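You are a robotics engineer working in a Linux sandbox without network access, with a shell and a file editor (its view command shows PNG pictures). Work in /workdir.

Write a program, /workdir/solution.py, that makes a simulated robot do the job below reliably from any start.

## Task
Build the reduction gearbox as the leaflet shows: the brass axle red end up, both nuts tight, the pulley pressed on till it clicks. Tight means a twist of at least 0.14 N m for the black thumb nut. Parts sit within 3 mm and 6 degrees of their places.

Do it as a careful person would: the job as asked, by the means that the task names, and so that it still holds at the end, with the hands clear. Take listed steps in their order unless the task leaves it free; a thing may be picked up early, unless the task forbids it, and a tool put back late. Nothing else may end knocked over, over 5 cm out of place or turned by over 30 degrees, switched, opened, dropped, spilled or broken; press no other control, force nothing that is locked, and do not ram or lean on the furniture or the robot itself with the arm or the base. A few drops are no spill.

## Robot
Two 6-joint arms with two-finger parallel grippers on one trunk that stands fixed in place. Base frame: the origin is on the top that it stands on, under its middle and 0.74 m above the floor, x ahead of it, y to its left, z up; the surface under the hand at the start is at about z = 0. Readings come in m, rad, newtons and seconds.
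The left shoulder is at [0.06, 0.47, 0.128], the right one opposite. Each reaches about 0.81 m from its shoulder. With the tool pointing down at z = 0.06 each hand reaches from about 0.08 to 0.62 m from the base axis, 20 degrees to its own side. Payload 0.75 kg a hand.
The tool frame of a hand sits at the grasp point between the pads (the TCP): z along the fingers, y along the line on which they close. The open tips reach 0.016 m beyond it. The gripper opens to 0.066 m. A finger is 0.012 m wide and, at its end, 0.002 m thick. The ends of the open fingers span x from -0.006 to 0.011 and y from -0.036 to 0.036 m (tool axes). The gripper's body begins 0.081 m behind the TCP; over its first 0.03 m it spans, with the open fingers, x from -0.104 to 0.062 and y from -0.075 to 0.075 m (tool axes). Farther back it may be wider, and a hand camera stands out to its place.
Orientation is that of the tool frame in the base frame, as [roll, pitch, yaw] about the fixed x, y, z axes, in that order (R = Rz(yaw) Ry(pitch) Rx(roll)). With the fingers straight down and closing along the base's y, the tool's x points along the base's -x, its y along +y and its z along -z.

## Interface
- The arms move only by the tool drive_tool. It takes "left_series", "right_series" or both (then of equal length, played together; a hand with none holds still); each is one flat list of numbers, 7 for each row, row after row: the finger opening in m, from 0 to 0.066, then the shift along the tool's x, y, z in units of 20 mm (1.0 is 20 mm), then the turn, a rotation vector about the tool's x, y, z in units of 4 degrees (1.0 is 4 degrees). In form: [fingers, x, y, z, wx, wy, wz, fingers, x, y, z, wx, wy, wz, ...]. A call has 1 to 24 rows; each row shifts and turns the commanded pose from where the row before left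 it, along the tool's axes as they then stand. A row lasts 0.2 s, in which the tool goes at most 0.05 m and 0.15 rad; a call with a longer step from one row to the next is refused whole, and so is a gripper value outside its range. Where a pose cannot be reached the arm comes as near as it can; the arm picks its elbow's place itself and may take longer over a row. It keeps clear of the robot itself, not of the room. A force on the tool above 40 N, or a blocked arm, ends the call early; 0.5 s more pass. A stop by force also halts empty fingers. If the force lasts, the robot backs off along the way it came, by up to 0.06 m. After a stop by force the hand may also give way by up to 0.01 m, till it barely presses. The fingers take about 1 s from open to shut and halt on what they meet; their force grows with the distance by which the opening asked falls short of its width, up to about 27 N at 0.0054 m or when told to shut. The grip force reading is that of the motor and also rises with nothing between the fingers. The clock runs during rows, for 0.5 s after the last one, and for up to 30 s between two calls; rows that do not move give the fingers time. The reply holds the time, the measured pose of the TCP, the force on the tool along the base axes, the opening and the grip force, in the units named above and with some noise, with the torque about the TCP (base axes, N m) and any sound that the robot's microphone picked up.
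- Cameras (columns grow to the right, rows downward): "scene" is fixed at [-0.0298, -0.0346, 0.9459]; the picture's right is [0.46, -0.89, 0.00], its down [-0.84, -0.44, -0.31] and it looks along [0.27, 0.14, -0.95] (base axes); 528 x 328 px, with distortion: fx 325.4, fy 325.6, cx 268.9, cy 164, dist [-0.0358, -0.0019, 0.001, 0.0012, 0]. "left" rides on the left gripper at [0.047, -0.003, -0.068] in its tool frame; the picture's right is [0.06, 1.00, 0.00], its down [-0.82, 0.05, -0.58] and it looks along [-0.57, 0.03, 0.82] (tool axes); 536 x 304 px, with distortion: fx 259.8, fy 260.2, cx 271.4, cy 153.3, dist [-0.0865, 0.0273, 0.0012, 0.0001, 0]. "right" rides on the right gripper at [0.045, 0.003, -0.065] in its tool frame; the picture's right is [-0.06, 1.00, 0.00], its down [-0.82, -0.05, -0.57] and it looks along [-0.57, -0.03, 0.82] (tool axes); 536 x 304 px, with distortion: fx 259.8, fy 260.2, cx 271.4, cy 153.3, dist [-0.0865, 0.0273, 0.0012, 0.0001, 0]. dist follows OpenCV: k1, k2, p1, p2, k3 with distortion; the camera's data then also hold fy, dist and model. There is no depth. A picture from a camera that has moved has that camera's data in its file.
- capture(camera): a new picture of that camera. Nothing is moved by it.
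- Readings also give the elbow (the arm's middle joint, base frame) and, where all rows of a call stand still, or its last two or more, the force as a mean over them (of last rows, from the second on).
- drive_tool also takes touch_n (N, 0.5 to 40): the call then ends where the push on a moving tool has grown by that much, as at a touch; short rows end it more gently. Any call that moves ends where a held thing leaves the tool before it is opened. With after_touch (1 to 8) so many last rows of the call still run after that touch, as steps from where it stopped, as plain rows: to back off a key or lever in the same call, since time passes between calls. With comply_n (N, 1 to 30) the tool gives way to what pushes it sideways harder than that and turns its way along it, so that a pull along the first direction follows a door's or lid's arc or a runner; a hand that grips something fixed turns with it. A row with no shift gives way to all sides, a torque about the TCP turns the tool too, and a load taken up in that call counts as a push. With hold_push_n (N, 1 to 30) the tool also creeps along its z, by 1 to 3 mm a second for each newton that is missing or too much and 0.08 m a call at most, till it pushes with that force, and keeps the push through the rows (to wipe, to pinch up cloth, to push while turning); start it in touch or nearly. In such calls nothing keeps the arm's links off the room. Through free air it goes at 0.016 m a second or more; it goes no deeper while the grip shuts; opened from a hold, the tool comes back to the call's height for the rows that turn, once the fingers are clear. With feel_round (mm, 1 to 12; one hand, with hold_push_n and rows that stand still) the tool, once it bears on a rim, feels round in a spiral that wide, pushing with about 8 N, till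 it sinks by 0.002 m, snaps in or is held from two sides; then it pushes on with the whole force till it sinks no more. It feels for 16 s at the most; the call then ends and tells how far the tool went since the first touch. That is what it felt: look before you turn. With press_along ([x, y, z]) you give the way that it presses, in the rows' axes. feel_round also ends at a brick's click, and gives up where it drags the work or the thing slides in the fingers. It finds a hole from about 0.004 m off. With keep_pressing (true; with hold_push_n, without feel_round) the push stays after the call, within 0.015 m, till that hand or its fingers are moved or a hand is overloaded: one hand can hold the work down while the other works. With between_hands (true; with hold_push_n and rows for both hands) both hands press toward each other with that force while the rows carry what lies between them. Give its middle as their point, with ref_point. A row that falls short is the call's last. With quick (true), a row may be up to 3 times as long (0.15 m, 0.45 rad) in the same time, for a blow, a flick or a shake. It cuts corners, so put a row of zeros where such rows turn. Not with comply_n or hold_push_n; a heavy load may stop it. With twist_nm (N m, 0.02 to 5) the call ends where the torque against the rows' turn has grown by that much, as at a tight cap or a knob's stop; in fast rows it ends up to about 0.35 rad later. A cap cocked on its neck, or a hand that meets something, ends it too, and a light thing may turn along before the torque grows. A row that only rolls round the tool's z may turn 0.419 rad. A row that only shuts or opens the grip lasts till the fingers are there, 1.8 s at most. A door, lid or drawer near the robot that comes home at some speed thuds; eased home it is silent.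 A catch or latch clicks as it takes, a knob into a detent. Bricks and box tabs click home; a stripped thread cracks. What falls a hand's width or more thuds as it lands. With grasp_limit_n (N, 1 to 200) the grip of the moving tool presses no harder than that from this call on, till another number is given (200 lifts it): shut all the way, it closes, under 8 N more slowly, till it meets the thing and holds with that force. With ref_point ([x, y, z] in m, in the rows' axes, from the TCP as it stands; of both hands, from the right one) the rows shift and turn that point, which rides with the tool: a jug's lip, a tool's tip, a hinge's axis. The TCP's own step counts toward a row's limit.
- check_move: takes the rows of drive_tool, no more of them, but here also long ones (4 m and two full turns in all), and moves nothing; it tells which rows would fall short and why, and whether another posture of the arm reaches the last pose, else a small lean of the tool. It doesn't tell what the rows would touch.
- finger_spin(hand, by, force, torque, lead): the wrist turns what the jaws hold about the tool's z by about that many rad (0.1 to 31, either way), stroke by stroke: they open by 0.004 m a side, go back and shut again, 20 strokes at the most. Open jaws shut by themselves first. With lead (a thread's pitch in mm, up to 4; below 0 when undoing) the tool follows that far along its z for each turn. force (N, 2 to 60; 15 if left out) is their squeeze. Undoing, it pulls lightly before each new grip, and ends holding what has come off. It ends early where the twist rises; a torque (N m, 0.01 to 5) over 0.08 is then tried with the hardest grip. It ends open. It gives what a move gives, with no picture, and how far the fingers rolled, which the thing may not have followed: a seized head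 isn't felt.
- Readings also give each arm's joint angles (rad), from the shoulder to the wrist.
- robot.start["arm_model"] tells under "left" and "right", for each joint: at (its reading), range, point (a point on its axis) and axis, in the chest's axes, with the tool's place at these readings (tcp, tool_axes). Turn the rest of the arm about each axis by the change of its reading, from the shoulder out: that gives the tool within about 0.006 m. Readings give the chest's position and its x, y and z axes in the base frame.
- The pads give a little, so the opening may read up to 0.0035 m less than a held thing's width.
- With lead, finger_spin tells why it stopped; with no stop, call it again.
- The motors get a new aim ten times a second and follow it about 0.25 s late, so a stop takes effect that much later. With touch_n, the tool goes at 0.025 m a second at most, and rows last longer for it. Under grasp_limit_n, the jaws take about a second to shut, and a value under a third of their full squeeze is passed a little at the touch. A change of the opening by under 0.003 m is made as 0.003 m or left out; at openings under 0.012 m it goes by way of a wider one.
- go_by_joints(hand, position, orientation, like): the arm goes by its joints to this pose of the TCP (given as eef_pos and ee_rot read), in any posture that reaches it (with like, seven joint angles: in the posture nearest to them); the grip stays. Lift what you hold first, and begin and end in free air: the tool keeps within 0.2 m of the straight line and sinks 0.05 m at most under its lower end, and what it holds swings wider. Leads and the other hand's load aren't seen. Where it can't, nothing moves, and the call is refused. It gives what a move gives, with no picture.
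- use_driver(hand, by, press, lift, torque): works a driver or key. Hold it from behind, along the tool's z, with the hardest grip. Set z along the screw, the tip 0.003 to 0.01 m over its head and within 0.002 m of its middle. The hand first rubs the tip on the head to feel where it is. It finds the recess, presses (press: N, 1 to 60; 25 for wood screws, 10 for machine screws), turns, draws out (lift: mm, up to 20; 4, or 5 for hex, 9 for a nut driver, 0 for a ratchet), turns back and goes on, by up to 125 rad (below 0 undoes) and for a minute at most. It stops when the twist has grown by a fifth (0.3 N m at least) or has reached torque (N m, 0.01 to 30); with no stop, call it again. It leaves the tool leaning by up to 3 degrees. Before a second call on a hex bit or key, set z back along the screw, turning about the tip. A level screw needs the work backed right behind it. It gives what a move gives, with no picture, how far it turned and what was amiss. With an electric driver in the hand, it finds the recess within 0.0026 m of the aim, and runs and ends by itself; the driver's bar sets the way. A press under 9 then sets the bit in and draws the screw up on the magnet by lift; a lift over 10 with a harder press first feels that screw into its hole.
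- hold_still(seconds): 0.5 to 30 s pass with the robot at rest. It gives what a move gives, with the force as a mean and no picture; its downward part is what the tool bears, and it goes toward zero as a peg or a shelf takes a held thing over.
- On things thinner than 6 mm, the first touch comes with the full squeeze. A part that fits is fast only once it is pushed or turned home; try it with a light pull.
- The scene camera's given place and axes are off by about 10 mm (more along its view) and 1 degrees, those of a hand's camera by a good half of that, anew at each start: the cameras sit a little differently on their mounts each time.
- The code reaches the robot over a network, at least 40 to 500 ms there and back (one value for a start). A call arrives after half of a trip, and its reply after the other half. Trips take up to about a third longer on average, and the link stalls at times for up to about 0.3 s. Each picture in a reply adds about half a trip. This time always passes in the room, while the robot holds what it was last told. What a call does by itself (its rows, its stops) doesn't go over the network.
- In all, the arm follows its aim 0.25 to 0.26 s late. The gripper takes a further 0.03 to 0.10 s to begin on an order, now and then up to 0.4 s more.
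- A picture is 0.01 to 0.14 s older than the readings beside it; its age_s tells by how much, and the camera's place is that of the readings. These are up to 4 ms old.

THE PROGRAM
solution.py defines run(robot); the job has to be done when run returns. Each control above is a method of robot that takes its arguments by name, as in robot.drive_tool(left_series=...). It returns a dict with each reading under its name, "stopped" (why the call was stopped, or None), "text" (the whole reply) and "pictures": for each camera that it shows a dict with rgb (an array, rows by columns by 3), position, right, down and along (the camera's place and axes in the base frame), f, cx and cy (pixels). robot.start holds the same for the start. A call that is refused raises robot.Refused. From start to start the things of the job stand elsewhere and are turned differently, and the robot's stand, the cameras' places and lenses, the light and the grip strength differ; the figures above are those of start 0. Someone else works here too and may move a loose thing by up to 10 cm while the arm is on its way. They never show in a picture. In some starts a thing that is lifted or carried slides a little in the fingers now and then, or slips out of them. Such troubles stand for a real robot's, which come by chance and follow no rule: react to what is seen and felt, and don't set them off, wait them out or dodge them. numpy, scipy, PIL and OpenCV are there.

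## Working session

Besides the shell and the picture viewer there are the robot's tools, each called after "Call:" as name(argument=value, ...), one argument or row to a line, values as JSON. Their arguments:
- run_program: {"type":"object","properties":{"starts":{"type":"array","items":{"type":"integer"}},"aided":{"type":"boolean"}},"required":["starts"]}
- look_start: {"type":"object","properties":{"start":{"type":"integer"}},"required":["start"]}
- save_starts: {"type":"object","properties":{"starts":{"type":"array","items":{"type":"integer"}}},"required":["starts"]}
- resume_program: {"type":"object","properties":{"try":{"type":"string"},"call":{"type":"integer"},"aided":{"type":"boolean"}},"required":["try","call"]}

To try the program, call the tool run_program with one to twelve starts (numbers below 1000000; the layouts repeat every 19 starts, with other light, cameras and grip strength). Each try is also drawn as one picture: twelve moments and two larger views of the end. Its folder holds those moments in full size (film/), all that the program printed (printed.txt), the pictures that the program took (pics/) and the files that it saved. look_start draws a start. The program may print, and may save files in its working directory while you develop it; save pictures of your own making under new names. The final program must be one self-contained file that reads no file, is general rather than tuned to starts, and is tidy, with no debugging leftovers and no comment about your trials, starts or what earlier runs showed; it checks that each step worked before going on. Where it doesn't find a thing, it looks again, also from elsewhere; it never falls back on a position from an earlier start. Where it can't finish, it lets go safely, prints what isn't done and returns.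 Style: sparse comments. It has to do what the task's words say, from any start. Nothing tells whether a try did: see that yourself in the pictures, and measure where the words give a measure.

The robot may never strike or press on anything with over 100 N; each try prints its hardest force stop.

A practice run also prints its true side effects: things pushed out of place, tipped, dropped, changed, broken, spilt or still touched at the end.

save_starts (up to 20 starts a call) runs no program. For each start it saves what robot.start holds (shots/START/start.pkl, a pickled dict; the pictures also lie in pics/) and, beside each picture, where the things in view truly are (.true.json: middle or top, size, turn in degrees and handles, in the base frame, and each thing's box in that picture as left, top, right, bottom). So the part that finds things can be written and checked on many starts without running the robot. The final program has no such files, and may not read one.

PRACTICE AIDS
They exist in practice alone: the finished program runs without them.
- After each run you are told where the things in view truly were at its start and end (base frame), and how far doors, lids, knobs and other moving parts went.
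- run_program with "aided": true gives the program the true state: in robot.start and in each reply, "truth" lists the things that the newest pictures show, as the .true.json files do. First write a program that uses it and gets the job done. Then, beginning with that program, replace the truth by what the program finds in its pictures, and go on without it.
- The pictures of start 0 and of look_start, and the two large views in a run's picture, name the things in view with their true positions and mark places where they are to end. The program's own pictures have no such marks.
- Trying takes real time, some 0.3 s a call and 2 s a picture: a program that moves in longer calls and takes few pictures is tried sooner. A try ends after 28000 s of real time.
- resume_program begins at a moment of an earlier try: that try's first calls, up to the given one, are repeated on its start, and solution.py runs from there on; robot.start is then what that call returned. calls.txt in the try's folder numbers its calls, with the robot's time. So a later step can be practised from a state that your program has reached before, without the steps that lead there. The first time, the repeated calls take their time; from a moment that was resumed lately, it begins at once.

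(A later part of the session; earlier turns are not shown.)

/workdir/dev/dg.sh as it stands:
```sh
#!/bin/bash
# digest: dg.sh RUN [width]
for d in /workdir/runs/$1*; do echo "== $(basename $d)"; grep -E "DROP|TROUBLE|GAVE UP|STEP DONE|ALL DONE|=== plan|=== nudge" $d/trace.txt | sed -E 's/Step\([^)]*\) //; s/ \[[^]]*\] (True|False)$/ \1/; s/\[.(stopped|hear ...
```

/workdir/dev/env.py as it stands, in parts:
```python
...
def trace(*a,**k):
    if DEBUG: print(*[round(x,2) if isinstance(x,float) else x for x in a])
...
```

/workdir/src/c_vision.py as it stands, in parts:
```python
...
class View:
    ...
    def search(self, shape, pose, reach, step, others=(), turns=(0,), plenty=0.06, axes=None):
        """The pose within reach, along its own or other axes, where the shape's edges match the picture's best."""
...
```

Call:
run_program(
  starts=[0,1,3,5,6,9,10,16],
)

```text
start 0: the program ran to its end; ended at 1232 s after 548 calls; force stops 0; side effects: none; picture: runs/049_start0/film.png
truly, at the start (base frame, m): gearbox bed middle [0.193, -0.076, 0.041], turned -177.0 degrees; pinion motor middle [0.263, 0.371, 0.018], turned -79.0 degrees; short collar middle [0.479, 0.175, 0.005], turned -52.0 degrees; white nylon gear middle [0.307, -0.212, 0.008], turned 140.0 degrees; yellow nylon gear middle [0.489, -0.007, 0.008], turned 86.0 degrees; green nylon gear middle [0.268, 0.138, 0.007], turned 87.0 degrees; bridge plate middle [0.415, 0.0, 0.015], turned -90.0 degrees; black thumb nut middle [0.488, -0.068, 0.006], turned 140.0 degrees; black thumb nut middle [0.263, 0.063, 0.006], turned -143.0 degrees; output pulley middle [0.235, -0.2, 0.007], turned 14.0 degrees; leaflet middle [0.634, 0.03, 0.133], turned -90.0 degrees; brass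 thumb nut middle [0.41, -0.334, 0.008], turned -90.0 degrees; long battery cell middle [0.227, -0.365, 0.012], turned -90.0 degrees; brass thumb nut middle [0.41, -0.39, 0.008], turned -90.0 degrees
truly, at the end (base frame, m): gearbox bed middle [0.193, -0.076, 0.041], turned -177.0 degrees; pinion motor middle [0.248, -0.073, 0.024], turned -59.0 degrees; short steel axle middle [0.218, -0.075, 0.049], turned -117.0 degrees; short steel axle middle [0.145, -0.068, 0.025], turned -58.0 degrees; long collar middle [0.213, 0.073, 0.009], turned -79.0 degrees; white nylon gear middle [0.307, -0.212, 0.008], turned 140.0 degrees; yellow nylon gear middle [0.489, -0.007, 0.008], turned 86.0 degrees; green nylon gear middle [0.268, 0.138, 0.007], turned 87.0 degrees; bridge plate middle [0.415, 0.0, 0.015], turned -90.0 degrees; black thumb nut middle [0.488, -0.068, 0.006], turned 140.0 degrees; black thumb nut middle [0.263, 0.063, 0.006], turned -143.0 degrees; output pulley middle [0.235, -0.2, 0.007], turned 14.0 degrees; yellow drive motor middle [0.245, -0.465, 0.011], turned -90.0 degrees; drive wheel middle [0.365, -0.46, 0.03], turned 90.0 degrees; long battery cell middle [0.273, -0.365, 0.012], turned -90.0 degrees; tall spacer middle [0.345, -0.385, 0.014], turned -90.0 degrees
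steel axle: the steel axle is not where it was

start 1: the program ran to its end; ended at 1040 s after 562 calls; force stops 0; side effects: none; picture: runs/049_start1/film.png
truly, at the start (base frame, m): gearbox bed middle [0.311, -0.011, 0.041], turned -91.0 degrees; pinion motor middle [0.131, 0.037, 0.018], turned 87.0 degrees; short steel axle middle [0.23, 0.373, 0.031], turned -90.0 degrees; long output axle middle [0.23, 0.297, 0.037], turned -90.0 degrees; short collar middle [0.417, 0.178, 0.005], turned 9.0 degrees; long collar middle [0.224, 0.004, 0.009], turned 37.0 degrees; white nylon gear middle [0.189, 0.097, 0.008], turned 74.0 degrees; yellow nylon gear middle [0.389, 0.237, 0.008], turned 102.0 degrees; green nylon gear middle [0.14, 0.285, 0.007], turned 29.0 degrees; bridge plate middle [0.415, 0.05, 0.015], turned -90.0 degrees; black thumb nut middle [0.323, 0.2, 0.006], turned 33.0 degrees; black thumb nut middle [0.246, -0.047, 0.006], turned 142.0 degrees; output pulley middle [0.247, 0.21, 0.007], turned -18.0 degrees; tall spacer middle [0.345, -0.285, 0.014], turned -90.0 degrees; leaflet middle [0.61, 0.07, 0.133], turned -92.0 degrees; long battery cell middle [0.273, -0.315, 0.012], turned -90.0 degrees
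truly, at the end (base frame, m): gearbox bed middle [0.311, -0.011, 0.041], turned -91.0 degrees; pinion motor middle [0.311, 0.044, 0.024], turned -176.0 degrees; short steel axle middle [0.31, 0.029, 0.049], turned 59.0 degrees; short steel axle middle [0.311, -0.019, 0.049], turned -76.0 degrees; long output axle middle [0.31, -0.054, 0.055], turned 152.0 degrees; short collar middle [0.417, 0.178, 0.005], turned 9.0 degrees; long collar middle [0.218, -0.001, 0.009], turned 39.0 degrees; white nylon gear middle [0.202, 0.111, 0.008], turned 74.0 degrees; yellow nylon gear middle [0.389, 0.237, 0.008], turned 102.0 degrees; green nylon gear middle [0.14, 0.285, 0.007], turned 29.0 degrees; bridge plate middle [0.415, 0.05, 0.015], turned -90.0 degrees; black thumb nut middle [0.323, 0.2, 0.006], turned 33.0 degrees; black thumb nut middle [0.244, -0.049, 0.006], turned 141.0 degrees; output pulley middle [0.245, 0.209, 0.007], turned -17.0 degrees; robot chassis middle [0.31, -0.56, 0.042], turned -90.0 degrees; yellow drive motor middle [0.245, -0.415, 0.011], turned -90.0 degrees
brass axle: the part slipped out of the fingers
brass axle: the brass axle is not where it was

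start 3: the program ran to its end; ended at 980 s after 669 calls; force stops 0; side effects: none; picture: runs/049_start3/film.png
truly, at the start (base frame, m): gearbox bed middle [0.175, 0.011, 0.041], turned 17.0 degrees; pinion motor middle [0.266, 0.392, 0.018], turned -151.0 degrees; short collar middle [0.473, -0.029, 0.005], turned 48.0 degrees; white nylon gear middle [0.285, -0.165, 0.008], turned -148.0 degrees; yellow nylon gear middle [0.459, 0.149, 0.008], turned 34.0 degrees; green nylon gear middle [0.318, 0.211, 0.007], turned 100.0 degrees; bridge plate middle [0.415, 0.0, 0.015], turned -90.0 degrees; black thumb nut middle [0.313, -0.034, 0.006], turned 169.0 degrees; black thumb nut middle [0.246, 0.146, 0.006], turned -97.0 degrees; output pulley middle [0.354, -0.226, 0.007], turned -134.0 degrees; drive wheel middle [0.365, -0.46, 0.03], turned 90.0 degrees; brass thumb nut middle [0.41, -0.39, 0.008], turned -90.0 degrees; tall spacer middle [0.345, -0.385, 0.014], turned -90.0 degrees; robot chassis middle [0.31, -0.61, 0.042], turned -90.0 degrees; brass thumb nut middle [0.41, -0.334, 0.008], turned -90.0 degrees; tall spacer middle [0.345, -0.335, 0.014], turned -90.0 degrees
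truly, at the end (base frame, m): gearbox bed middle [0.175, 0.011, 0.041], turned 17.0 degrees; pinion motor middle [0.122, -0.006, 0.024], turned 73.0 degrees; short steel axle middle [0.182, 0.013, 0.049], turned 147.0 degrees; short steel axle middle [0.151, 0.003, 0.049], turned -118.0 degrees; long output axle middle [0.215, 0.023, 0.055], turned -178.0 degrees; long collar middle [0.217, -0.103, 0.009], turned -130.0 degrees; white nylon gear middle [0.285, -0.165, 0.008], turned -148.0 degrees; yellow nylon gear middle [0.459, 0.149, 0.008], turned 34.0 degrees; green nylon gear middle [0.318, 0.211, 0.007], turned 100.0 degrees; bridge plate middle [0.415, 0.0, 0.015], turned -90.0 degrees; black thumb nut middle [0.313, -0.034, 0.006], turned 169.0 degrees; black thumb nut middle [0.246, 0.146, 0.006], turned -97.0 degrees; output pulley middle [0.354, -0.226, 0.007], turned -134.0 degrees; yellow drive motor middle [0.245, -0.465, 0.011], turned -90.0 degrees; drive wheel middle [0.365, -0.46, 0.03], turned 90.0 degrees; long battery cell middle [0.273, -0.365, 0.012], turned -90.0 degrees

start 5: the program ran to its end; ended at 887 s after 495 calls; force stops 0; side effects: none; picture: runs/049_start5/film.png
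truly, at the start (base frame, m): gearbox bed middle [0.2, 0.07, 0.041], turned -175.0 degrees; pinion motor middle [0.255, -0.092, 0.018], turned -25.0 degrees; short collar middle [0.464, 0.033, 0.005], turned -81.0 degrees; long collar middle [0.206, 0.007, 0.009], turned 156.0 degrees; white nylon gear middle [0.33, -0.175, 0.008], turned -179.0 degrees; yellow nylon gear middle [0.136, 0.169, 0.008], turned 30.0 degrees; green nylon gear middle [0.443, 0.345, 0.007], turned -53.0 degrees; bridge plate middle [0.415, 0.0, 0.015], turned -90.0 degrees; black thumb nut middle [0.353, -0.016, 0.006], turned 18.0 degrees; output pulley middle [0.192, -0.179, 0.007], turned 78.0 degrees; leaflet middle [0.627, 0.019, 0.133], turned -88.0 degrees; tall spacer middle [0.345, -0.335, 0.014], turned -90.0 degrees; brass thumb nut middle [0.41, -0.334, 0.008], turned -90.0 degrees; long battery cell middle [0.273, -0.365, 0.012], turned -90.0 degrees; long battery cell middle [0.227, -0.365, 0.012], turned -90.0 degrees
truly, at the end (base frame, m): gearbox bed middle [0.2, 0.07, 0.041], turned -175.0 degrees; pinion motor middle [0.255, 0.075, 0.024], turned -35.0 degrees; short steel axle middle [0.23, 0.069, 0.061], turned -56.0 degrees; short steel axle middle [0.289, 0.009, 0.003], turned 110.0 degrees; long collar middle [0.206, 0.007, 0.009], turned 156.0 degrees; white nylon gear middle [0.33, -0.175, 0.008], turned -179.0 degrees; yellow nylon gear middle [0.136, 0.169, 0.008], turned 30.0 degrees; green nylon gear middle [0.443, 0.345, 0.007], turned -53.0 degrees; bridge plate middle [0.415, 0.0, 0.015], turned -90.0 degrees; black thumb nut middle [0.434, -0.166, 0.006], turned 81.0 degrees; black thumb nut middle [0.353, -0.016, 0.006], turned 18.0 degrees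; output pulley middle [0.192, -0.179, 0.007], turned 78.0 degrees; drive wheel middle [0.365, -0.46, 0.03], turned 90.0 degrees; yellow drive motor middle [0.245, -0.465, 0.011], turned -90.0 degrees; long battery cell middle [0.273, -0.365, 0.012], turned -90.0 degrees; tall spacer middle [0.345, -0.385, 0.014], turned -90.0 degrees
steel axle: the steel axle is not where it was
steel axle: the place of the steel axle is out of reach
steel axle: the place of the steel axle is out of reach
steel axle: the place of the steel axle is out of reach
steel axle: the place of the steel axle is out of reach
steel axle: the place of the steel axle is out of reach
steel axle: the place of the steel axle is out of reach
steel axle: the place of the steel axle is out of reach
steel axle: the place of the steel axle is out of reach
steel axle: the place of the steel axle is out of reach
steel axle: the place of the steel axle is out of reach
steel axle: the place of the steel axle is out of reach
steel axle: the place of the steel axle is out of reach
steel axle: the place of the steel axle is out of reach

start 6: the program ran to its end; ended at 1038 s after 576 calls; force stops 0; side effects: none; picture: runs/049_start6/film.png
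truly, at the start (base frame, m): gearbox bed middle [0.16, 0.133, 0.041], turned 117.0 degrees; pinion motor middle [0.283, -0.013, 0.018], turned -123.0 degrees; long collar middle [0.305, 0.04, 0.009], turned -62.0 degrees; white nylon gear middle [0.331, 0.097, 0.008], turned 73.0 degrees; yellow nylon gear middle [0.401, 0.218, 0.008], turned 174.0 degrees; green nylon gear middle [0.444, 0.393, 0.007], turned -30.0 degrees; bridge plate middle [0.415, 0.05, 0.015], turned -90.0 degrees; black thumb nut middle [0.27, 0.097, 0.006], turned 92.0 degrees; black thumb nut middle [0.23, -0.023, 0.006], turned 108.0 degrees; output pulley middle [0.47, 0.101, 0.007], turned 11.0 degrees; drive wheel middle [0.365, -0.41, 0.03], turned 90.0 degrees; robot chassis middle [0.31, -0.56, 0.042], turned -90.0 degrees; brass thumb nut middle [0.41, -0.34, 0.008], turned -90.0 degrees; tall spacer middle [0.345, -0.335, 0.014], turned -90.0 degrees; yellow drive motor middle [0.245, -0.415, 0.011], turned -90.0 degrees; brass thumb nut middle [0.41, -0.284, 0.008], turned -90.0 degrees
truly, at the end (base frame, m): gearbox bed middle [0.16, 0.133, 0.041], turned 117.0 degrees; pinion motor middle [0.185, 0.084, 0.024], turned -56.0 degrees; short steel axle middle [0.156, 0.14, 0.049], turned 91.0 degrees; short steel axle middle [0.171, 0.111, 0.049], turned 99.0 degrees; long output axle middle [0.14, 0.17, 0.055], turned 120.0 degrees; long collar middle [0.305, 0.04, 0.009], turned -62.0 degrees; white nylon gear middle [0.331, 0.097, 0.008], turned 73.0 degrees; yellow nylon gear middle [0.401, 0.218, 0.008], turned 174.0 degrees; green nylon gear middle [0.444, 0.393, 0.007], turned -30.0 degrees; bridge plate middle [0.415, 0.05, 0.015], turned -90.0 degrees; black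 thumb nut middle [0.27, 0.097, 0.006], turned 92.0 degrees; black thumb nut middle [0.23, -0.023, 0.006], turned 108.0 degrees; output pulley middle [0.47, 0.101, 0.007], turned 11.0 degrees; robot chassis middle [0.31, -0.56, 0.042], turned -90.0 degrees; yellow drive motor middle [0.245, -0.415, 0.011], turned -90.0 degrees; drive wheel middle [0.365, -0.41, 0.03], turned 90.0 degrees

start 9: the program ran to its end; ended at 1206 s after 778 calls; force stops 0; side effects: none; picture: runs/049_start9/film.png
truly, at the start (base frame, m): gearbox bed middle [0.199, 0.077, 0.041], turned -69.0 degrees; pinion motor middle [0.491, 0.154, 0.018], turned 142.0 degrees; short collar middle [0.405, 0.202, 0.005], turned 6.0 degrees; white nylon gear middle [0.281, -0.212, 0.008], turned 17.0 degrees; yellow nylon gear middle [0.051, 0.131, 0.008], turned 26.0 degrees; green nylon gear middle [0.401, 0.27, 0.007], turned 61.0 degrees; bridge plate middle [0.415, 0.05, 0.015], turned -90.0 degrees; black thumb nut middle [0.366, 0.142, 0.006], turned 106.0 degrees; black thumb nut middle [0.349, -0.067, 0.006], turned -59.0 degrees; output pulley middle [0.342, 0.087, 0.007], turned -123.0 degrees; drive wheel middle [0.365, -0.41, 0.03], turned 90.0 degrees; robot chassis middle [0.31, -0.56, 0.042], turned -90.0 degrees; brass thumb nut middle [0.41, -0.34, 0.008], turned -90.0 degrees; tall spacer middle [0.345, -0.335, 0.014], turned -90.0 degrees; yellow drive motor middle [0.245, -0.415, 0.011], turned -90.0 degrees; brass thumb nut middle [0.41, -0.284, 0.008], turned -90.0 degrees
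truly, at the end (base frame, m): gearbox bed middle [0.199, 0.077, 0.041], turned -69.0 degrees; pinion motor middle [0.179, 0.129, 0.024], turned -134.0 degrees; short steel axle middle [0.19, 0.1, 0.049], turned -10.0 degrees; short steel axle middle [0.202, 0.07, 0.049], turned -27.0 degrees; long output axle middle [0.214, 0.037, 0.055], turned 138.0 degrees; white nylon gear middle [0.281, -0.212, 0.008], turned 17.0 degrees; yellow nylon gear middle [0.051, 0.131, 0.008], turned 26.0 degrees; green nylon gear middle [0.401, 0.27, 0.007], turned 61.0 degrees; bridge plate middle [0.415, 0.05, 0.015], turned -90.0 degrees; black thumb nut middle [0.366, 0.142, 0.006], turned 106.0 degrees; black thumb nut middle [0.349, -0.067, 0.006], turned -59.0 degrees; output pulley middle [0.342, 0.087, 0.007], turned -123.0 degrees; robot chassis middle [0.31, -0.56, 0.042], turned -90.0 degrees; yellow drive motor middle [0.245, -0.415, 0.011], turned -90.0 degrees; drive wheel middle [0.365, -0.41, 0.03], turned 90.0 degrees; tall spacer middle [0.345, -0.335, 0.014], turned -90.0 degrees
brass axle: the left hand does not get to its place
brass axle: the left hand does not get to its place

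start 10: the program ran to its end; ended at 1144 s after 623 calls; force stops 0; side effects: none; picture: runs/049_start10/film.png
truly, at the start (base frame, m): gearbox bed middle [0.256, -0.061, 0.041], turned 82.0 degrees; pinion motor middle [0.107, 0.164, 0.018], turned 169.0 degrees; short collar middle [0.256, 0.138, 0.005], turned -122.0 degrees; white nylon gear middle [0.155, -0.149, 0.008], turned -119.0 degrees; yellow nylon gear middle [0.426, -0.035, 0.008], turned 61.0 degrees; green nylon gear middle [0.365, 0.113, 0.007], turned 79.0 degrees; bridge plate middle [0.365, -0.05, 0.015], turned -90.0 degrees; black thumb nut middle [0.137, -0.022, 0.006], turned 74.0 degrees; black thumb nut middle [0.19, 0.136, 0.006], turned -64.0 degrees; output pulley middle [0.25, -0.279, 0.007], turned -150.0 degrees; leaflet middle [0.573, -0.004, 0.133], turned -89.0 degrees; tall spacer middle [0.295, -0.385, 0.014], turned -90.0 degrees; brass thumb nut middle [0.36, -0.384, 0.008], turned -90.0 degrees
truly, at the end (base frame, m): gearbox bed middle [0.256, -0.061, 0.041], turned 82.0 degrees; pinion motor middle [0.249, -0.116, 0.024], turned 161.0 degrees; short steel axle middle [0.253, -0.086, 0.049], turned -86.0 degrees; short steel axle middle [0.257, -0.054, 0.049], turned 145.0 degrees; long output axle middle [0.262, -0.02, 0.055], turned -139.0 degrees; short collar middle [0.256, 0.138, 0.005], turned -122.0 degrees; white nylon gear middle [0.155, -0.149, 0.008], turned -119.0 degrees; yellow nylon gear middle [0.426, -0.035, 0.008], turned 61.0 degrees; green nylon gear middle [0.365, 0.113, 0.007], turned 79.0 degrees; bridge plate middle [0.365, -0.05, 0.015], turned -90.0 degrees; black thumb nut middle [0.137, -0.022, 0.006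], turned 74.0 degrees; black thumb nut middle [0.19, 0.136, 0.006], turned -64.0 degrees; output pulley middle [0.25, -0.279, 0.007], turned -150.0 degrees; drive wheel middle [0.315, -0.51, 0.03], turned 90.0 degrees; tall spacer middle [0.295, -0.435, 0.014], turned -90.0 degrees; long battery cell middle [0.223, -0.415, 0.012], turned -90.0 degrees

start 16: the program ran to its end; ended at 1362 s after 794 calls; force stops 0; side effects: none; picture: runs/049_start16/film.png
truly, at the start (base frame, m): gearbox bed middle [0.271, 0.149, 0.041], turned -84.0 degrees; pinion motor middle [0.11, -0.055, 0.018], turned 171.0 degrees; short steel axle middle [0.18, 0.273, 0.031], turned -90.0 degrees; short steel axle middle [0.18, 0.235, 0.031], turned -90.0 degrees; long output axle middle [0.18, 0.197, 0.037], turned -90.0 degrees; short collar middle [0.178, -0.072, 0.005], turned -58.0 degrees; long collar middle [0.222, -0.107, 0.009], turned 164.0 degrees; white nylon gear middle [0.162, -0.177, 0.008], turned 55.0 degrees; yellow nylon gear middle [0.363, 0.152, 0.008], turned 1.0 degrees; green nylon gear middle [0.154, 0.113, 0.007], turned -148.0 degrees; bridge plate middle [0.363, -0.05, 0.015], turned -92.0 degrees; black thumb nut middle [0.272, -0.019, 0.006], turned 76.0 degrees; black thumb nut middle [0.343, -0.202, 0.006], turned -26.0 degrees; output pulley middle [0.263, -0.236, 0.007], turned 115.0 degrees; leaflet middle [0.551, -0.032, 0.133], turned -88.0 degrees; brass thumb nut middle [0.36, -0.384, 0.008], turned -90.0 degrees
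truly, at the end (base frame, m): gearbox bed middle [0.272, 0.149, 0.041], turned -84.0 degrees; pinion motor middle [0.266, 0.204, 0.024], turned 131.0 degrees; short steel axle middle [0.272, 0.142, 0.049], turned -109.0 degrees; short steel axle middle [0.269, 0.174, 0.049], turned 17.0 degrees; long output axle middle [0.276, 0.107, 0.055], turned -130.0 degrees; short collar middle [0.178, -0.072, 0.005], turned -58.0 degrees; long collar middle [0.222, -0.107, 0.009], turned 164.0 degrees; white nylon gear middle [0.162, -0.177, 0.008], turned 55.0 degrees; yellow nylon gear middle [0.363, 0.152, 0.008], turned 1.0 degrees; green nylon gear middle [0.154, 0.113, 0.007], turned -148.0 degrees; bridge plate middle [0.363, -0.05, 0.015], turned -92.0 degrees; black thumb nut middle [0.272, -0.019, 0.006], turned 76.0 degrees; black thumb nut middle [0.343, -0.202, 0.006], turned -26.0 degrees; output pulley middle [0.263, -0.236, 0.007], turned 115.0 degrees; drive wheel middle [0.315, -0.51, 0.03], turned 90.0 degrees; tall spacer middle [0.295, -0.435, 0.014], turned -90.0 degrees
```

```bash
cd /workdir && dev/dg.sh 049
```

```text
== 049_start0
[134] STEP DONE motor
[152] DROP steel axle bed [175.6 -49.  114.1] 
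[332] STEP DONE steel axle
[342] TROUBLE the steel axle is not where it was 
[543] GAVE UP the steel axle was not found
== 049_start1
[136] STEP DONE motor
[154] DROP steel axle rack [245.3 368.4  48.1] 
[167] === plan lying steel axle 0.83 left lean 35.00 True
[210] STEP DONE steel axle
[229] DROP steel axle bed [315.1  65.4 102.2] 
[242] === plan lying steel axle 1.35 left lean 35.00 True
[263] DROP steel axle bed [301.2  36.7 104.6] 
[286] === plan lying steel axle 6.00 right lean 0.00 False
[312] === plan lying steel axle 0.93 right lean 35.00 True
[334] DROP steel axle bed [306.6  24.6 101.7] 
[380] STEP DONE steel axle
[399] DROP brass axle rack [241.6 291.1  86.8] 
[413] === plan lying brass axle 1.37 left lean 35.00 True
[430] TROUBLE the part slipped out of the fingers 
[444] === plan lying brass axle 6.17 left lean 0.00 False
[469] === plan lying brass axle 1.77 left lean 35.00 True
[477] TROUBLE the brass axle is not where it was 
[489] === plan lying brass axle 5.00 left lean 0.00 False
[511] === plan lying brass axle 1.71 right lean 35.00 True
[557] STEP DONE brass axle
[562] ALL DONE
== 049_start10
[133] STEP DONE motor
[151] DROP steel axle bed [264.2 -16.8 108.3] 
[257] === plan lying steel axle 6.05 right lean 0.00 False
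[282] === plan lying steel axle 2.04 left lean 35.00 True
[323] STEP DONE steel axle
[342] DROP steel axle bed [272.1  -4.2 115.3] 
[354] === plan lying steel axle 7.13 left lean 0.00 False
[375] === plan lying steel axle 0.99 right lean 35.00 True
[397] DROP steel axle bed [300.7 -95.9 101.4] 
[443] DROP steel axle bed [239.4 -73.1 101.2] 
[491] STEP DONE steel axle
[510] DROP brass axle bed [260.7 -49.7 111. ] 
[523] === plan lying brass axle 5.53 right lean 0.00 False
[545] === plan lying brass axle 2.23 left lean 35.00 True
[568] DROP brass axle rack [164.3 221.7  42. ] 
[618] STEP DONE brass axle
[623] ALL DONE
== 049_start16
   x2
[224] STEP DONE motor
[243] DROP steel axle bed [296.  121.3 102.3] 
[357] === plan lying steel axle 7.95 left lean 0.00 False
[380] === plan lying steel axle 1.83 left lean 35.00 True
[421] STEP DONE steel axle
[441] DROP steel axle bed [245.2  77.6  97. ] 
[583] DROP steel axle bed [247.2 126.6 106.4] 
[611] DROP steel axle bed [239.3 112.9 108. ] 
[624] === plan lying steel axle 0.66 left lean 35.00 True
[666] STEP DONE steel axle
[684] DROP brass axle bed [247.8 164.5 107.2] 
[712] DROP brass axle bed [230.  203.1 108.6] 
[724] === plan lying brass axle 11.28 left lean 15.00 False
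[747] === plan lying brass axle 1.94 left lean 35.00 True
[789] STEP DONE brass axle
[794] ALL DONE
== 049_start3
[266] STEP DONE motor
[285] DROP steel axle rack [246.5 262.9  58.4] 
[349] STEP DONE steel axle
[366] DROP steel axle bed [137.5  -4.8 114.5] 
[396] === plan lying steel axle 9.57 right lean 0.00 False
[420] === plan lying steel axle 1.41 right lean 35.00 True
[443] DROP steel axle bed [186.4  -0.9  98. ] 
[474] === plan lying steel axle 6.87 right lean 0.00 False
[496] === plan lying steel axle 1.33 right lean 35.00 True
[517] DROP steel axle bed [189.5   2.6 111.9] 
[565] STEP DONE steel axle
[582] DROP brass axle rack [197.6 273.8  37.7] 
[595] === plan lying brass axle 5.30 left lean 40.00 True
[614] DROP brass axle rack [200.5 325.3  59. ] 
[627] === plan lying brass axle 6.29 left lean -35.00 True
[664] STEP DONE brass axle
[669] ALL DONE
== 049_start5
[133] STEP DONE motor
[153] DROP steel axle rack [240.8 310.8  39.3] 
[166] === plan lying steel axle 5.25 left lean 0.00 False
[192] === plan lying steel axle 0.96 left lean 35.00 True
[281] STEP DONE steel axle
[297] DROP steel axle bed [151.7  40.1 112.9] 
[347] DROP steel axle rack [252.8 294.7  80.3] 
[377] DROP steel axle bed [199.9  86.6 113.2] 
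[390] === plan lying steel axle 5.74 left lean 35.00 True
[399] TROUBLE the steel axle is not where it was 
[412] === plan lying steel axle 7.24 left lean -30.00 True
[429] TROUBLE the place of the steel axle is out of reach 
   x13
[482] GAVE UP the steel axle could not be fitted
== 049_start6
[158] STEP DONE motor
[177] DROP steel axle bed [189.9 127.5  99.3] 
[187] === plan lying steel axle 9.08 left lean 0.00 False
[211] === plan lying steel axle 1.02 left lean 35.00 True
[252] STEP DONE steel axle
[269] DROP steel axle bed [180.   64.2 105.8] 
[287] === plan lying steel axle 10.66 left lean 32.00 False
[313] === plan lying steel axle 2.62 left lean 35.00 True
[334] DROP steel axle bed [160.8 192.  113.7] 
[347] === plan lying steel axle 5.15 left lean -35.00 True
[364] DROP steel axle rack [235.4 288.3  83.7] 
[377] === plan lying steel axle 4.79 left lean -35.00 True
[417] STEP DONE steel axle
[434] DROP brass axle rack [228.  302.5  61. ] 
[447] === plan lying brass axle 5.63 left lean 0.00 False
[469] === plan lying brass axle 0.61 left lean 35.00 True
[491] DROP brass axle bed [188.8 147.9  99.3] 
[503] === plan lying brass axle 10.79 left lean 15.00 False
[526] === plan lying brass axle 1.27 left lean 35.00 True
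[570] STEP DONE brass axle
[576] ALL DONE
== 049_start9
[137] STEP DONE motor
[156] DROP steel axle bed [242.7  55.6 100.2] 
[213] STEP DONE steel axle
[229] DROP steel axle bed [180.5  99.9 113.3] 
[435] === plan lying steel axle 3.95 left lean 35.00 True
[457] DROP steel axle rack [225.3 326.3  61.4] 
[470] === plan lying steel axle 2.61 left lean -35.00 True
[490] DROP steel axle bed [215.9 134.  114.5] 
[504] === plan lying steel axle 0.90 left lean 35.00 True
[547] STEP DONE steel axle
[564] DROP brass axle bed [221.6 143.6 103.4] 
[577] === plan lying brass axle 2.54 left lean 35.00 True
[599] DROP brass axle rack [211.3 326.   76.6] 
[637] === plan lying brass axle 7.82 left lean 0.00 False
[647] TROUBLE the left hand does not get to its place 
[670] === plan lying brass axle 7.86 left lean 0.00 False
[681] TROUBLE the left hand does not get to its place 
[713] === plan lying brass axle 7.06 left lean -32.00 False
[735] === plan lying brass axle 2.53 left lean 35.00 True
[772] STEP DONE brass axle
[778] ALL DONE
```

```bash
cd /workdir && awk -F'[][]' '$2>=167 && $2<=215' runs/049_start1/trace.txt | cut -c1-230
```

```text
[167] search steel axle [(np.float64(0.77), 'lying steel axle', array([271., 404.,   0.]), 0.99), (np.float64(0.7), 'lying steel axle', array([271., 404.,   0.]), 0.99)] true None
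[167] === plan Step(kind='steel axle', x=-25.0, seat=22, low=22, mouth=34) lying steel axle 0.83 left lean 35.00 [ 0.1  0.1  2.4 -0.5  1.1  2.6] True
[171] sees lying steel axle 0.73 1.00 [-4. -0.  0.  0.  0.  0.] in tool [ -5.1   0.2 161.9] true None
[173] settled 0 [-1.7 -0.3 -1.6] [ 0.1  0.7 -0.5]
[174] sees lying steel axle 0.73 1.00 [ 0.  0.  0.  0.  0. -2.] in tool [ 9.5  1.5 35.2] true None
[175] settled 0 [-1.3  0.2 -1. ] [-1.1  0.2 -1. ]
[176] sees lying steel axle 0.72 1.00 [0. 0. 0. 0. 0. 2.] in tool [ 2.7  1.6 26.5] true None
[180] settled 3 [ 1.2 -0.4  1.1] [0.7 0.1 7.2]
[181] sees lying steel axle 0.72 1.00 [ 0.  0.  0.  0.  0. -2.] in tool [ 0.3 -0.7 24.7] true None
[182] shut 4.30 33.30 [1.3 0.2 7. ]
[184] held 4.30 0.70 0.59 moved [-0.   0.1 -0.1] up [46.9 -0.1] est [254. 378.  35.] true None
[188] bed 0.77 0.97 [-0.6 -0.5  0.1 -0.1  0.   0.1] at [306.  -12.1   0.1] true None
[188] === deliver 0.56 22 [-1.4  0.7  1.4  1.   1.4  1.1]
[192] held 4.30 0.83 0.59 moved [ 0.3  0.1 -0.1] up [46.8 -0.3] est [305.8  11.8 102. ] true None
[192] bed 0.66 0.09 [-0.2  1.   0.6  0.1 -0.1  0.3] at [306.9 -12.    0.6] true None
[194] held 4.30 0.89 0.59 moved [-0.1 -0.  -0.2] up [46.8 -0.3] est [305.1  12.8  48.2] true None
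[194] bed 0.73 0.25 [-0.   1.   0.  -0.   0.1  0. ] at [306.9 -12.1   0. ] true None
[196] held 4.30 0.90 0.61 moved [ 0.   0.  -0.1] up [46.8 -0.3] est [306.8  14.4  41.5] true None
[196] bed 0.69 0.26 [ 0.2  0.2  0.5  0.  -0.   0. ] at [307.1 -12.3   0.5] true None
[196] hover [0. 0.] [-1.6  0.1  7.3]
[197] hover [0. 0.] [0.8 0.1 7. ]
[198] hover [0. 0.] [0.8 0.  7. ]
[199] hover [0. 0.] [-0.3 -0.2  7.3]
[200]   bear 4 0 to 33 [ 0.1 -0.5 27.5] [-0.   0.2  1.1] 
[201]   bear 4 0 to 25.03 [ 0.3 -0.4 22.4] [-0.9  1.3  4. ] 
[202]   bear 4 0.00 to 20.40 [ 0.5  0.4 22.4] [-2.1  2.1  6.8] 
[210] bed 0.79 0.85 [ 0.1 -0.6 -0.1  0.1  0.1  0. ] at [306.6 -12.4  -0.1] true None
[210] inspect steel axle 0.72 0.77 [-0.2 -0.2 -1.8] or 0.64 [-0.3 -0.1  6.9] true None
[210] STEP DONE steel axle
[210] === plan Step(kind='steel axle', x=7.4, seat=22, low=22, mouth=34) steel axle 0.30 left lean 8.00 [-0.4 -0.3  2.6 -0.1  0.9  2. ] False
[214] sees steel axle 0.68 0.74 [ 0.4  0.6  0.1  0.2 -0.1 -0. ] in tool [  7.   -0.4 126.8] true None
```

```bash
cd /workdir && awk -F'[][]' '$2>=192 && $2<=285' runs/049_start5/trace.txt | cut -c1-200 | grep -v hover
```

```text
[192] === plan Step(kind='steel axle', x=-25.0, seat=22, low=22, mouth=34) lying steel axle 0.96 left lean 35.00 [-1.4  0.7  1.3  0.6  1.2 -1.7] True
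[196] sees lying steel axle 0.59 1.00 [-4.   0.4  0.   0.   0.   1. ] in tool [ -5.2   0.2 160.3] true None
[198] settled 0 [ 0.2  1.8 -0.2] [ 0.  -0.4 -0.1]
[199] sees lying steel axle 0.45 1.00 [ 0.  -0.5  0.   0.   0.   0. ] in tool [ 8.5 -1.4 36.8] true None
[200] settled 0 [-0.   0.9  1.5] [-0.4  2.8  0.4]
[201] sees lying steel axle 0.40 1.00 [0. 0. 0. 0. 0. 0.] in tool [ 2.4 -0.8 29. ] true None
[205] settled 3 [-0.3 -1.   1.9] [-0.2  2.7  1.9]
[206] sees lying steel axle 0.53 1.00 [0. 0. 0. 0. 0. 0.] in tool [-0.2  0.8 25.8] true None
[207] shut 4.60 32.90 [-0.9 -0.3  2.5]
[209] held 4.60 0.87 0.57 moved [ 0.2  0.5 -0.3] up [46.6 -0.8] est [285.8 -29.4  33. ] true None
[213] bed 0.85 0.99 [-0.5 -0.2  0.7  0.1 -0.1  0.1] at [201.3  72.8   0.7] true None
[213] === deliver 0.77 22 [-1.4  0.8  1.2  0.6  1.9  0.9]
[216] held 4.60 0.91 0.56 moved [ 0.1  0.1 -0.2] up [46.5 -0.8] est [227.9  73.6 101.1] true None
[216] bed 0.85 0.27 [-0.2  0.5  0.6 -0.  -0.1 -0.1] at [201.5  72.3   0.6] true None
[218] held 4.60 0.78 0.57 moved [-0.2 -0.3 -0.3] up [46.5 -0.4] est [227.6  72.9  50.2] true None
[218] bed 0.82 0.27 [-0.1  0.2  0.5  0.  -0.   0. ] at [201.6  72.1   1. ] true None
[220] held 4.60 0.80 0.57 moved [ 0.   0.  -0.1] up [46.5 -0.4] est [228.3  73.2  42.7] true None
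[220] bed 0.81 0.28 [ 0.2 -0.1 -0.2 -0.  -0.1 -0. ] at [201.4  72.2   0.9] true None
[222]   bear 4 0 to 33 [-0.3  1.8 33.2] [-1.  -0.2  6.5] 
[223]   bear 4 0 to 30.66 [-0.9  0.7 32.9] [-0.9  0.6  9.6] 
[224]   bear 5 1 to 30.66 [-1.8  0.2 32.6] [-0.4  1.8  9.8] 
[225]   bear 9 1.50 to 30.66 [-1.3  0.8 31.4] [-0.2  0.5 12.2] 
[226]   bear 4 0 to 28.86 [-1.5  0.9 31.3] [-1.1  1.1  9.7] 
[227]   bear 5 1 to 28.86 [-2.1  0.7 31. ] [-0.5  1.2 10.1] 
[228]   bear 9 1.50 to 28.86 [-2.8  0.  29.6] [-0.3 -0.6 14.4] 
[229]   bear 4 0 to 27.12 [-3.   0.2 29.6] [-0.7  1.6 11.4] 
[230]   bear 5 1 to 27.12 [-3.3  0.6 29.3] [-0.6 -1.5 11.8] 
[231]   bear 7 1.50 to 27.12 [-3.3  1.  28.9] [-0.5  0.7 12.2] 
[233]   bear 9 2 to 27.12 [-3.2  1.2 27.4] [-0.6 -1.4 14.1] 
[234]   bear 4 0 to 24.86 [-3.3  1.2 27.4] [-0.8 -0.1 10.2] 
[235]   bear 5 1 to 24.86 [-3.3  1.  27.2] [-0.2  0.2 10.2] 
[236]   bear 7 1.50 to 24.86 [-3.7  1.6 26.7] [-1.2  0.9 11.6] 
[238]   bear 9 2 to 24.86 [-3.9  1.7 26. ] [-0.2 -1.6 14.5] 
[239]   bear 4 0 to 23.47 [-3.8  1.5 26. ] [ 0.1 -1.9 10.3] 
[240]   bear 5 1 to 23.47 [-4.   1.3 25.8] [-0.5  1.4 10.3] 
[241]   bear 7 1.50 to 23.47 [-4.2  1.6 25.3] [ 0.   0.3 12.6] 
[243]   bear 9 2 to 23.47 [-4.   1.7 24.5] [-0.1 -1.8 13.6] 
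[244]   bear 4 0 to 21.98 [-4.1  1.6 24.5] [-0.1 -0.1 10.1] 
[245]   bear 5 1 to 21.98 [-4.5  1.6 24.1] [-0.6 -2.7 11.2] 
[246]   bear 7 1.50 to 21.98 [-4.5  1.5 23.1] [-0.6  0.3 11.7] 
[247]   bear 4 0.00 to 21.11 [-4.5  1.4 23.1] [-0.2 -2.4 11.6] 
[254] bed 0.85 0.84 [ 0.3 -0.7  0.3  0.  -0.2  0.1] at [201.1  72.8   0.3] true None
[254] inspect steel axle 0.34 0.77 [ 0.6 -0.  -0.3] or 0.34 [ 0.9 -0.2  2.8] true None
[256] bed 0.84 0.75 [ 0.3  0.5  0.1 -0.  -0.2  0.1] at [200.8  72.3   0.1] true None
[256] inspect steel axle 0.57 0.78 [-0.8 -0.6  0.3] or 0.71 [-0.8 -0.7 13. ] true None
[258] bed 0.84 0.58 [-0.5 -0.5  0.3 -0.   0.1 -0.1] at [201.3  72.8   0.4] true None
[263] settled 3 [ 0.5  0.4 -0.6] [ 0.5 -0.2 -0.2]
[264] settled 0 [-0.1 -0.2  0.2] [-0.5  1.1 -1. ]
[266] push 4 [-0.4  0.5 13.6] [-0.7  1.   0.2] 
[267] push 4 [-0.8  1.6 12.8] [-1.2  2.5  6.6] 
[268] push 4 [-0.4  1.7 12.8] [-1.1  2.3  7.7] 
[269] push 8 [-2.3  4.5 12.6] [ 0.8 -1.9 13.7] 
[270] push 12 [-0.5  3.1 12.6] [-0.9  1.6 14.7] 
[271] push 18 [-1.8  2.1 12.6] [-1.2  1.8 18.3] 
[272] push 24 [-2.8  5.  12.5] [ 0.8 -2.5 23.7] 
[279] bed 0.85 0.86 [ 0.2  0.2  0.3  0.1 -0.1  0. ] at [201.1  72.7   0.3] true None
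[279] inspect steel axle 0.33 0.77 [ 0.8 -0.1 -1. ] or 0.34 [ 1.3 -0.   3.4] true None
[281] bed 0.82 0.80 [ 0.3  0.2  0.3  0.  -0.2  0. ] at [200.9  72.4   0.3] true None
[281] inspect steel axle 0.59 0.78 [-0.8 -0.6  0.8] or 0.66 [-0.6 -1.1 11.4] true None
[281] STEP DONE steel axle
[281] === plan Step(kind='steel axle', x=7.4, seat=22, low=22, mouth=34) steel axle 0.02 left lean 8.00 [-0.8 -0.2  2.5 -0.1  0.8  0. ] False
[284] sees steel axle 0.82 0.75 [-0.9 -0.7 -0.1 -0.2 -0.1  0.1] in tool [  8.9  -0.8 126. ] true None
```

```bash
cd /workdir && cat > /tmp/t4.py <<'EOF'
import glob,re,sys
for d in sorted(glob.glob('/workdir/runs/04[3-9]_*')):
    cur=None;seq=[];slant=False
    for l in open(d+'/trace.txt'):
        if '=== plan' in l: cur='axle' in l.split('x=')[0]; slant='True' in l; seq=[]
        m=re.search(r'bear (\S+) (\S+) to \S+ \[([^]]*)\] \[([^]]*)\]',l)
        if m and cur: seq.append(f"{m[1]}/{float(m[2]):g}:{m[3].split()[2]}({float(m[4].split()[2]):.0f})")
        if 'hover' in l and seq and seq[-1]!='|': seq.append('|')
        if 'inspect' in l and cur and seq:
            if any(s.startswith(('9/','7/')) for s in seq): print(d[-11:],'S' if slant else 'U',' '.join(seq)[:330])
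            seq=[]
EOF
python3 /tmp/t4.py; awk -F'[][]' '$2>=334 && $2<=380' runs/049_start1/trace.txt | cut -c1-260 | grep -v hover
```

```text
[334] DROP steel axle bed [306.6  24.6 101.7] 
[341] search steel axle [] true None
[343] search steel axle [(np.float64(0.64), 'steel axle', array([302.,  10.,  22.]), -0.28), (np.float64(0.43), 'steel axle', array([275., -52.,  22.]), -0.27)] true None
[345] search steel axle [(np.float64(0.63), 'steel axle', array([306.,  12.,  22.]), -0.28), (np.float64(0.54), 'steel axle', array([283.,  19.,  22.]), -0.28)] true None
[347] search steel axle [(np.float64(0.51), 'steel axle', array([306.,  12.,  22.]), -0.28)] true None
[349] search steel axle [(np.float64(0.72), 'steel axle', array([306.,  12.,  22.]), -0.28)] true None
[349] === plan Step(kind='steel axle', x=7.4, seat=22, low=22, mouth=34) steel axle 0.67 right lean 8.00 [1.1 0.6 1.2 0.  1.2 0. ] False
[352] sees steel axle 0.64 0.36 [ 0.4  0.1  0.2  0.  -0.1  0. ] in tool [  8.9  -0.8 108. ] true None
[354] settled 0 [-0.9 -1.4 -3.1] [ 0.3 -0.8 -0.6]
[355] sees steel axle 0.88 0.35 [-0.  -0.3  0.4  0.  -0.   0. ] in tool [ 9.7  0.2 77.9] true None
[356] settled 0 [ 1.2 -0.5  0.9] [-0.2 -0.7 -0.2]
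[357] sees steel axle 0.81 0.35 [ 0.   0.2  0.5  0.1 -0.   0. ] in tool [ 7.7  1.5 49.8] true None
[358] settled 0 [ 0.4 -0.4  0.6] [ 0.5 -0.6  0. ]
[359] sees steel axle 0.85 0.35 [ 0.   0.1  0.7  0.1 -0.   0. ] in tool [ 6.7  0.5 44.9] true None
[360] shut 4.70 33.20 [-0.8 -1.  -0.2]
[362] held 4.70 0.85 0.68 moved [-0.4 -0.  -0.1] up [-7.7  0.1] est [306.6  13.   57.1] true None
[362] === deliver 0.00 22 [ 1.1  0.5  1.4  0.   1.1 -0. ]
[366] held 4.70 0.88 0.68 moved [-0. -0.  0.] up [-7.7  0. ] est [306.4 -20.7 100.2] true None
[366] bed 0.66 0.33 [ 0.4 -0.6  0.5 -0.1  0.1 -0.1] at [305.9 -12.8   0.5] true None
[368] held 4.70 0.85 0.68 moved [-0.1 -0.  -0.1] up [-7.4  0.1] est [306.6 -20.4  50.1] true None
[368] bed 0.80 0.17 [-0.2  0.4  0.2  0.2  0.1 -0. ] at [306.4 -12.6   0.6] true None
[370] held 4.70 0.84 0.68 moved [ 0.3 -0.  -0.1] up [-7.7  0.1] est [307.  -19.9  41.9] true None
[370] bed 0.79 0.16 [ 0.   0.1 -0.1  0.1  0.1 -0. ] at [306.4 -12.7   0.6] true None
[372]   bear 4 0 to 33 [ 1.4 -0.6 28. ] [-1.1 -1.4  0.4] 
[373]   bear 4 0 to 25.54 [ 1.4 -0.9 22. ] [-0.3 -1.   1.3] 
[380] bed 0.70 0.71 [ 0.5  0.1  0.2  0.2  0.1 -0.1] at [306.6 -13.1   0.2] true None
[380] inspect steel axle 0.72 0.74 [-0.2 -0.2 -1.9] or 0.59 [-0.1 -0.  10.1] true None
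[380] STEP DONE steel axle
[380] === plan Step(kind='brass axle', x=42.2, seat=22, low=22, mouth=34) brass axle 1.02 left lean 16.00 [-0.8 -0.4  2.6  0.   0.6 -0.1] FalseTraceback (most recent call last):
  File "/tmp/t4.py", line 4, in <module>
    for l in open(d+'/trace.txt'):
             ~~~~^^^^^^^^^^^^^^^^
FileNotFoundError: [Errno 2] No such file or directory: '/workdir/runs/043_start48/trace.txt'
```

```bash
cd /workdir && sed -i "s#glob.glob('/workdir/runs/04\[3-9\]_\*')#[f[:-10] for f in glob.glob('/workdir/runs/04[3-9]_*/trace.txt')]#" /tmp/t4.py && python3 /tmp/t4.py; awk -F'[][]' '$2>=377 && $2<=440' runs/049_start5/trace.txt | cut -c1-260 | grep -v hover
```

```text
/048_start9 S 4/0:31.(3) 4/0:31.(7) 5/1:30.6(9) 9/1.5:29.6(11) 4/0:29.6(10) 5/1:29.1(8) 7/1.5:19.2(0)
/048_start9 S 4/0:27.5(2) 4/0:27.2(10) 5/1:26.6(10) 7/1.5:25.5(10) 4/0:25.6(12) 5/1:25.1(8) 7/1.5:24.(11) 4/0:24.(10) 5/1:23.8(9) 7/1.5:22.7(11) 4/0:22.6(11)
/048_start9 S 4/0:29.6(1) 4/0:28.5(7) 4/0:28.4(10) 5/1:28.2(9) 7/1.5:19.2(0)
/048_start9 S 4/0:29.1(1) 4/0:26.9(5) 4/0:26.9(8) 5/1:26.5(9) 7/1.5:25.9(10) 4/0:25.8(10) 5/1:25.4(7) 7/1.5:24.8(10) 4/0:24.9(6) 5/1:24.1(7) 7/1.5:23.5(9) 4/0:23.7(9) 5/1:23.3(8) 4/0:23.2(7)
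/049_start5 S 4/0:33.2(6) 4/0:32.9(10) 5/1:32.6(10) 9/1.5:31.4(12) 4/0:31.3(10) 5/1:31.(10) 9/1.5:29.6(14) 4/0:29.6(11) 5/1:29.3(12) 7/1.5:28.9(12) 9/2:27.4(14) 4/0:27.4(10) 5/1:27.2(10) 7/1.5:26.7(12) 9/2:26.(14) 4/0:26.(10) 5/1:25.8(10) 7/1.5:25.3(13) 9/2:24.5(14) 4/0:24.5(10) 5/1:24.1(11) 7/1.5:23.1(12) 4/0:23.1(12)
[377] DROP steel axle bed [199.9  86.6 113.2] ['heard: thud']
[383] search steel axle [(np.float64(0.75), 'lying steel axle', array([209., 183.,   0.]), 1.24)] true None
[386] search steel axle [(np.float64(0.79), 'lying steel axle', array([208., 183.,   0.]), 1.24), (np.float64(0.7), 'lying steel axle', array([208., 183.,   0.]), 1.24)] true None
[390] search steel axle [(np.float64(0.84), 'lying steel axle', array([208., 184.,   0.]), 1.24), (np.float64(0.75), 'lying steel axle', array([208., 183.,   0.]), 1.24), (np.float64(0.49), 'steel axle', array([228.,  82.,  22.]), -0.98), (np.float64(0.45), 's
[390] === plan Step(kind='steel axle', x=7.4, seat=22, low=22, mouth=34) lying steel axle 5.74 left lean 35.00 [-0.7  0.   2.5 -1.1  0.7  2.1] True
[394] sees lying steel axle 0.66 0.28 [1.4 2.1 0.  0.  0.  3. ] in tool [ -1.   -3.4 157.9] true None
[396] settled 0 [-0.9  0.6 -2.1] [-0.6  0.9 -0.6]
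[397] sees lying steel axle 0.70 1.00 [-0.1 -1.   0.   0.   0.  -3. ] in tool [ 6.7  0.7 35.8] true None
[398] settled 0 [ 1.   1.3 -0.7] [ 1.2 -0.9 -1.1]
[399] sees lying steel axle 0.00 0.00 [0. 0. 0. 0. 0. 0.] in tool [-0.1 -2.  28.3] true None
[399] TROUBLE the steel axle is not where it was 
[405] search steel axle [(np.float64(0.8), 'lying steel axle', array([207., 183.,   0.]), 1.24)] true None
[408] search steel axle [(np.float64(0.79), 'lying steel axle', array([208., 183.,   0.]), 1.26), (np.float64(0.71), 'lying steel axle', array([208., 183.,   0.]), 1.26)] true None
[412] search steel axle [(np.float64(0.84), 'lying steel axle', array([208., 183.,   0.]), 1.24), (np.float64(0.75), 'lying steel axle', array([208., 183.,   0.]), 1.24)] true None
[412] === plan Step(kind='steel axle', x=7.4, seat=22, low=22, mouth=34) lying steel axle 7.24 left lean -30.00 [-1.3  0.4  1.8  0.2  1.4  0.5] True
[415] sees lying steel axle 0.75 0.94 [-1.5  0.5  0.   0.   0.   1. ] in tool [  8.8  -1.1 155.3] true None
[417] settled 0 [ 0.8 -0.6 -0.7] [ 0.2 -0.6 -0.6]
[418] sees lying steel axle 0.84 1.00 [ 0.  -0.5  0.   0.   0.   0. ] in tool [-1.6 -2.7 36.5] true None
[419] settled 0 [0.8 0.4 0.8] [-0.3 -0.3 -0.2]
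[420] sees lying steel axle 0.83 1.00 [0. 0. 0. 0. 0. 0.] in tool [ 2.6 -2.1 27.6] true None
[422] settled 1 [-0.   0.3  0.8] [-0.6  2.   0.5]
[423] sees lying steel axle 0.82 1.00 [0. 0. 0. 0. 0. 0.] in tool [ 5.7 -1.3 23. ] true None
[424] shut 4.60 33.00 [-0.3  1.2  0.2]
[426] held 4.60 0.60 0.76 moved [-0.3 -0.4  0.1] up [-50.1   0.7] est [216.8 208.6  35.6] true None
[429] bed 0.79 0.94 [-0.6 -0.   0.3  0.1 -0.2 -0.1] at [201.5  72.5   0.3] true None
[429] === deliver inf 22 None
[429] TROUBLE the place of the steel axle is out of reach 
[434] bed 0.73 0.92 [ 0.7  0.6  0.5  0.  -0.1 -0. ] at [200.8  71.9   0.5] true None
[434] === deliver inf 22 None
[434] TROUBLE the place of the steel axle is out of reach 
[438] bed 0.78 0.83 [-0.3 -0.4  0.3  0.2 -0.1  0.1] at [201.1  72.3   0.3] true None
[438] === deliver inf 22 None
[438] TROUBLE the place of the steel axle is out of reach 
```

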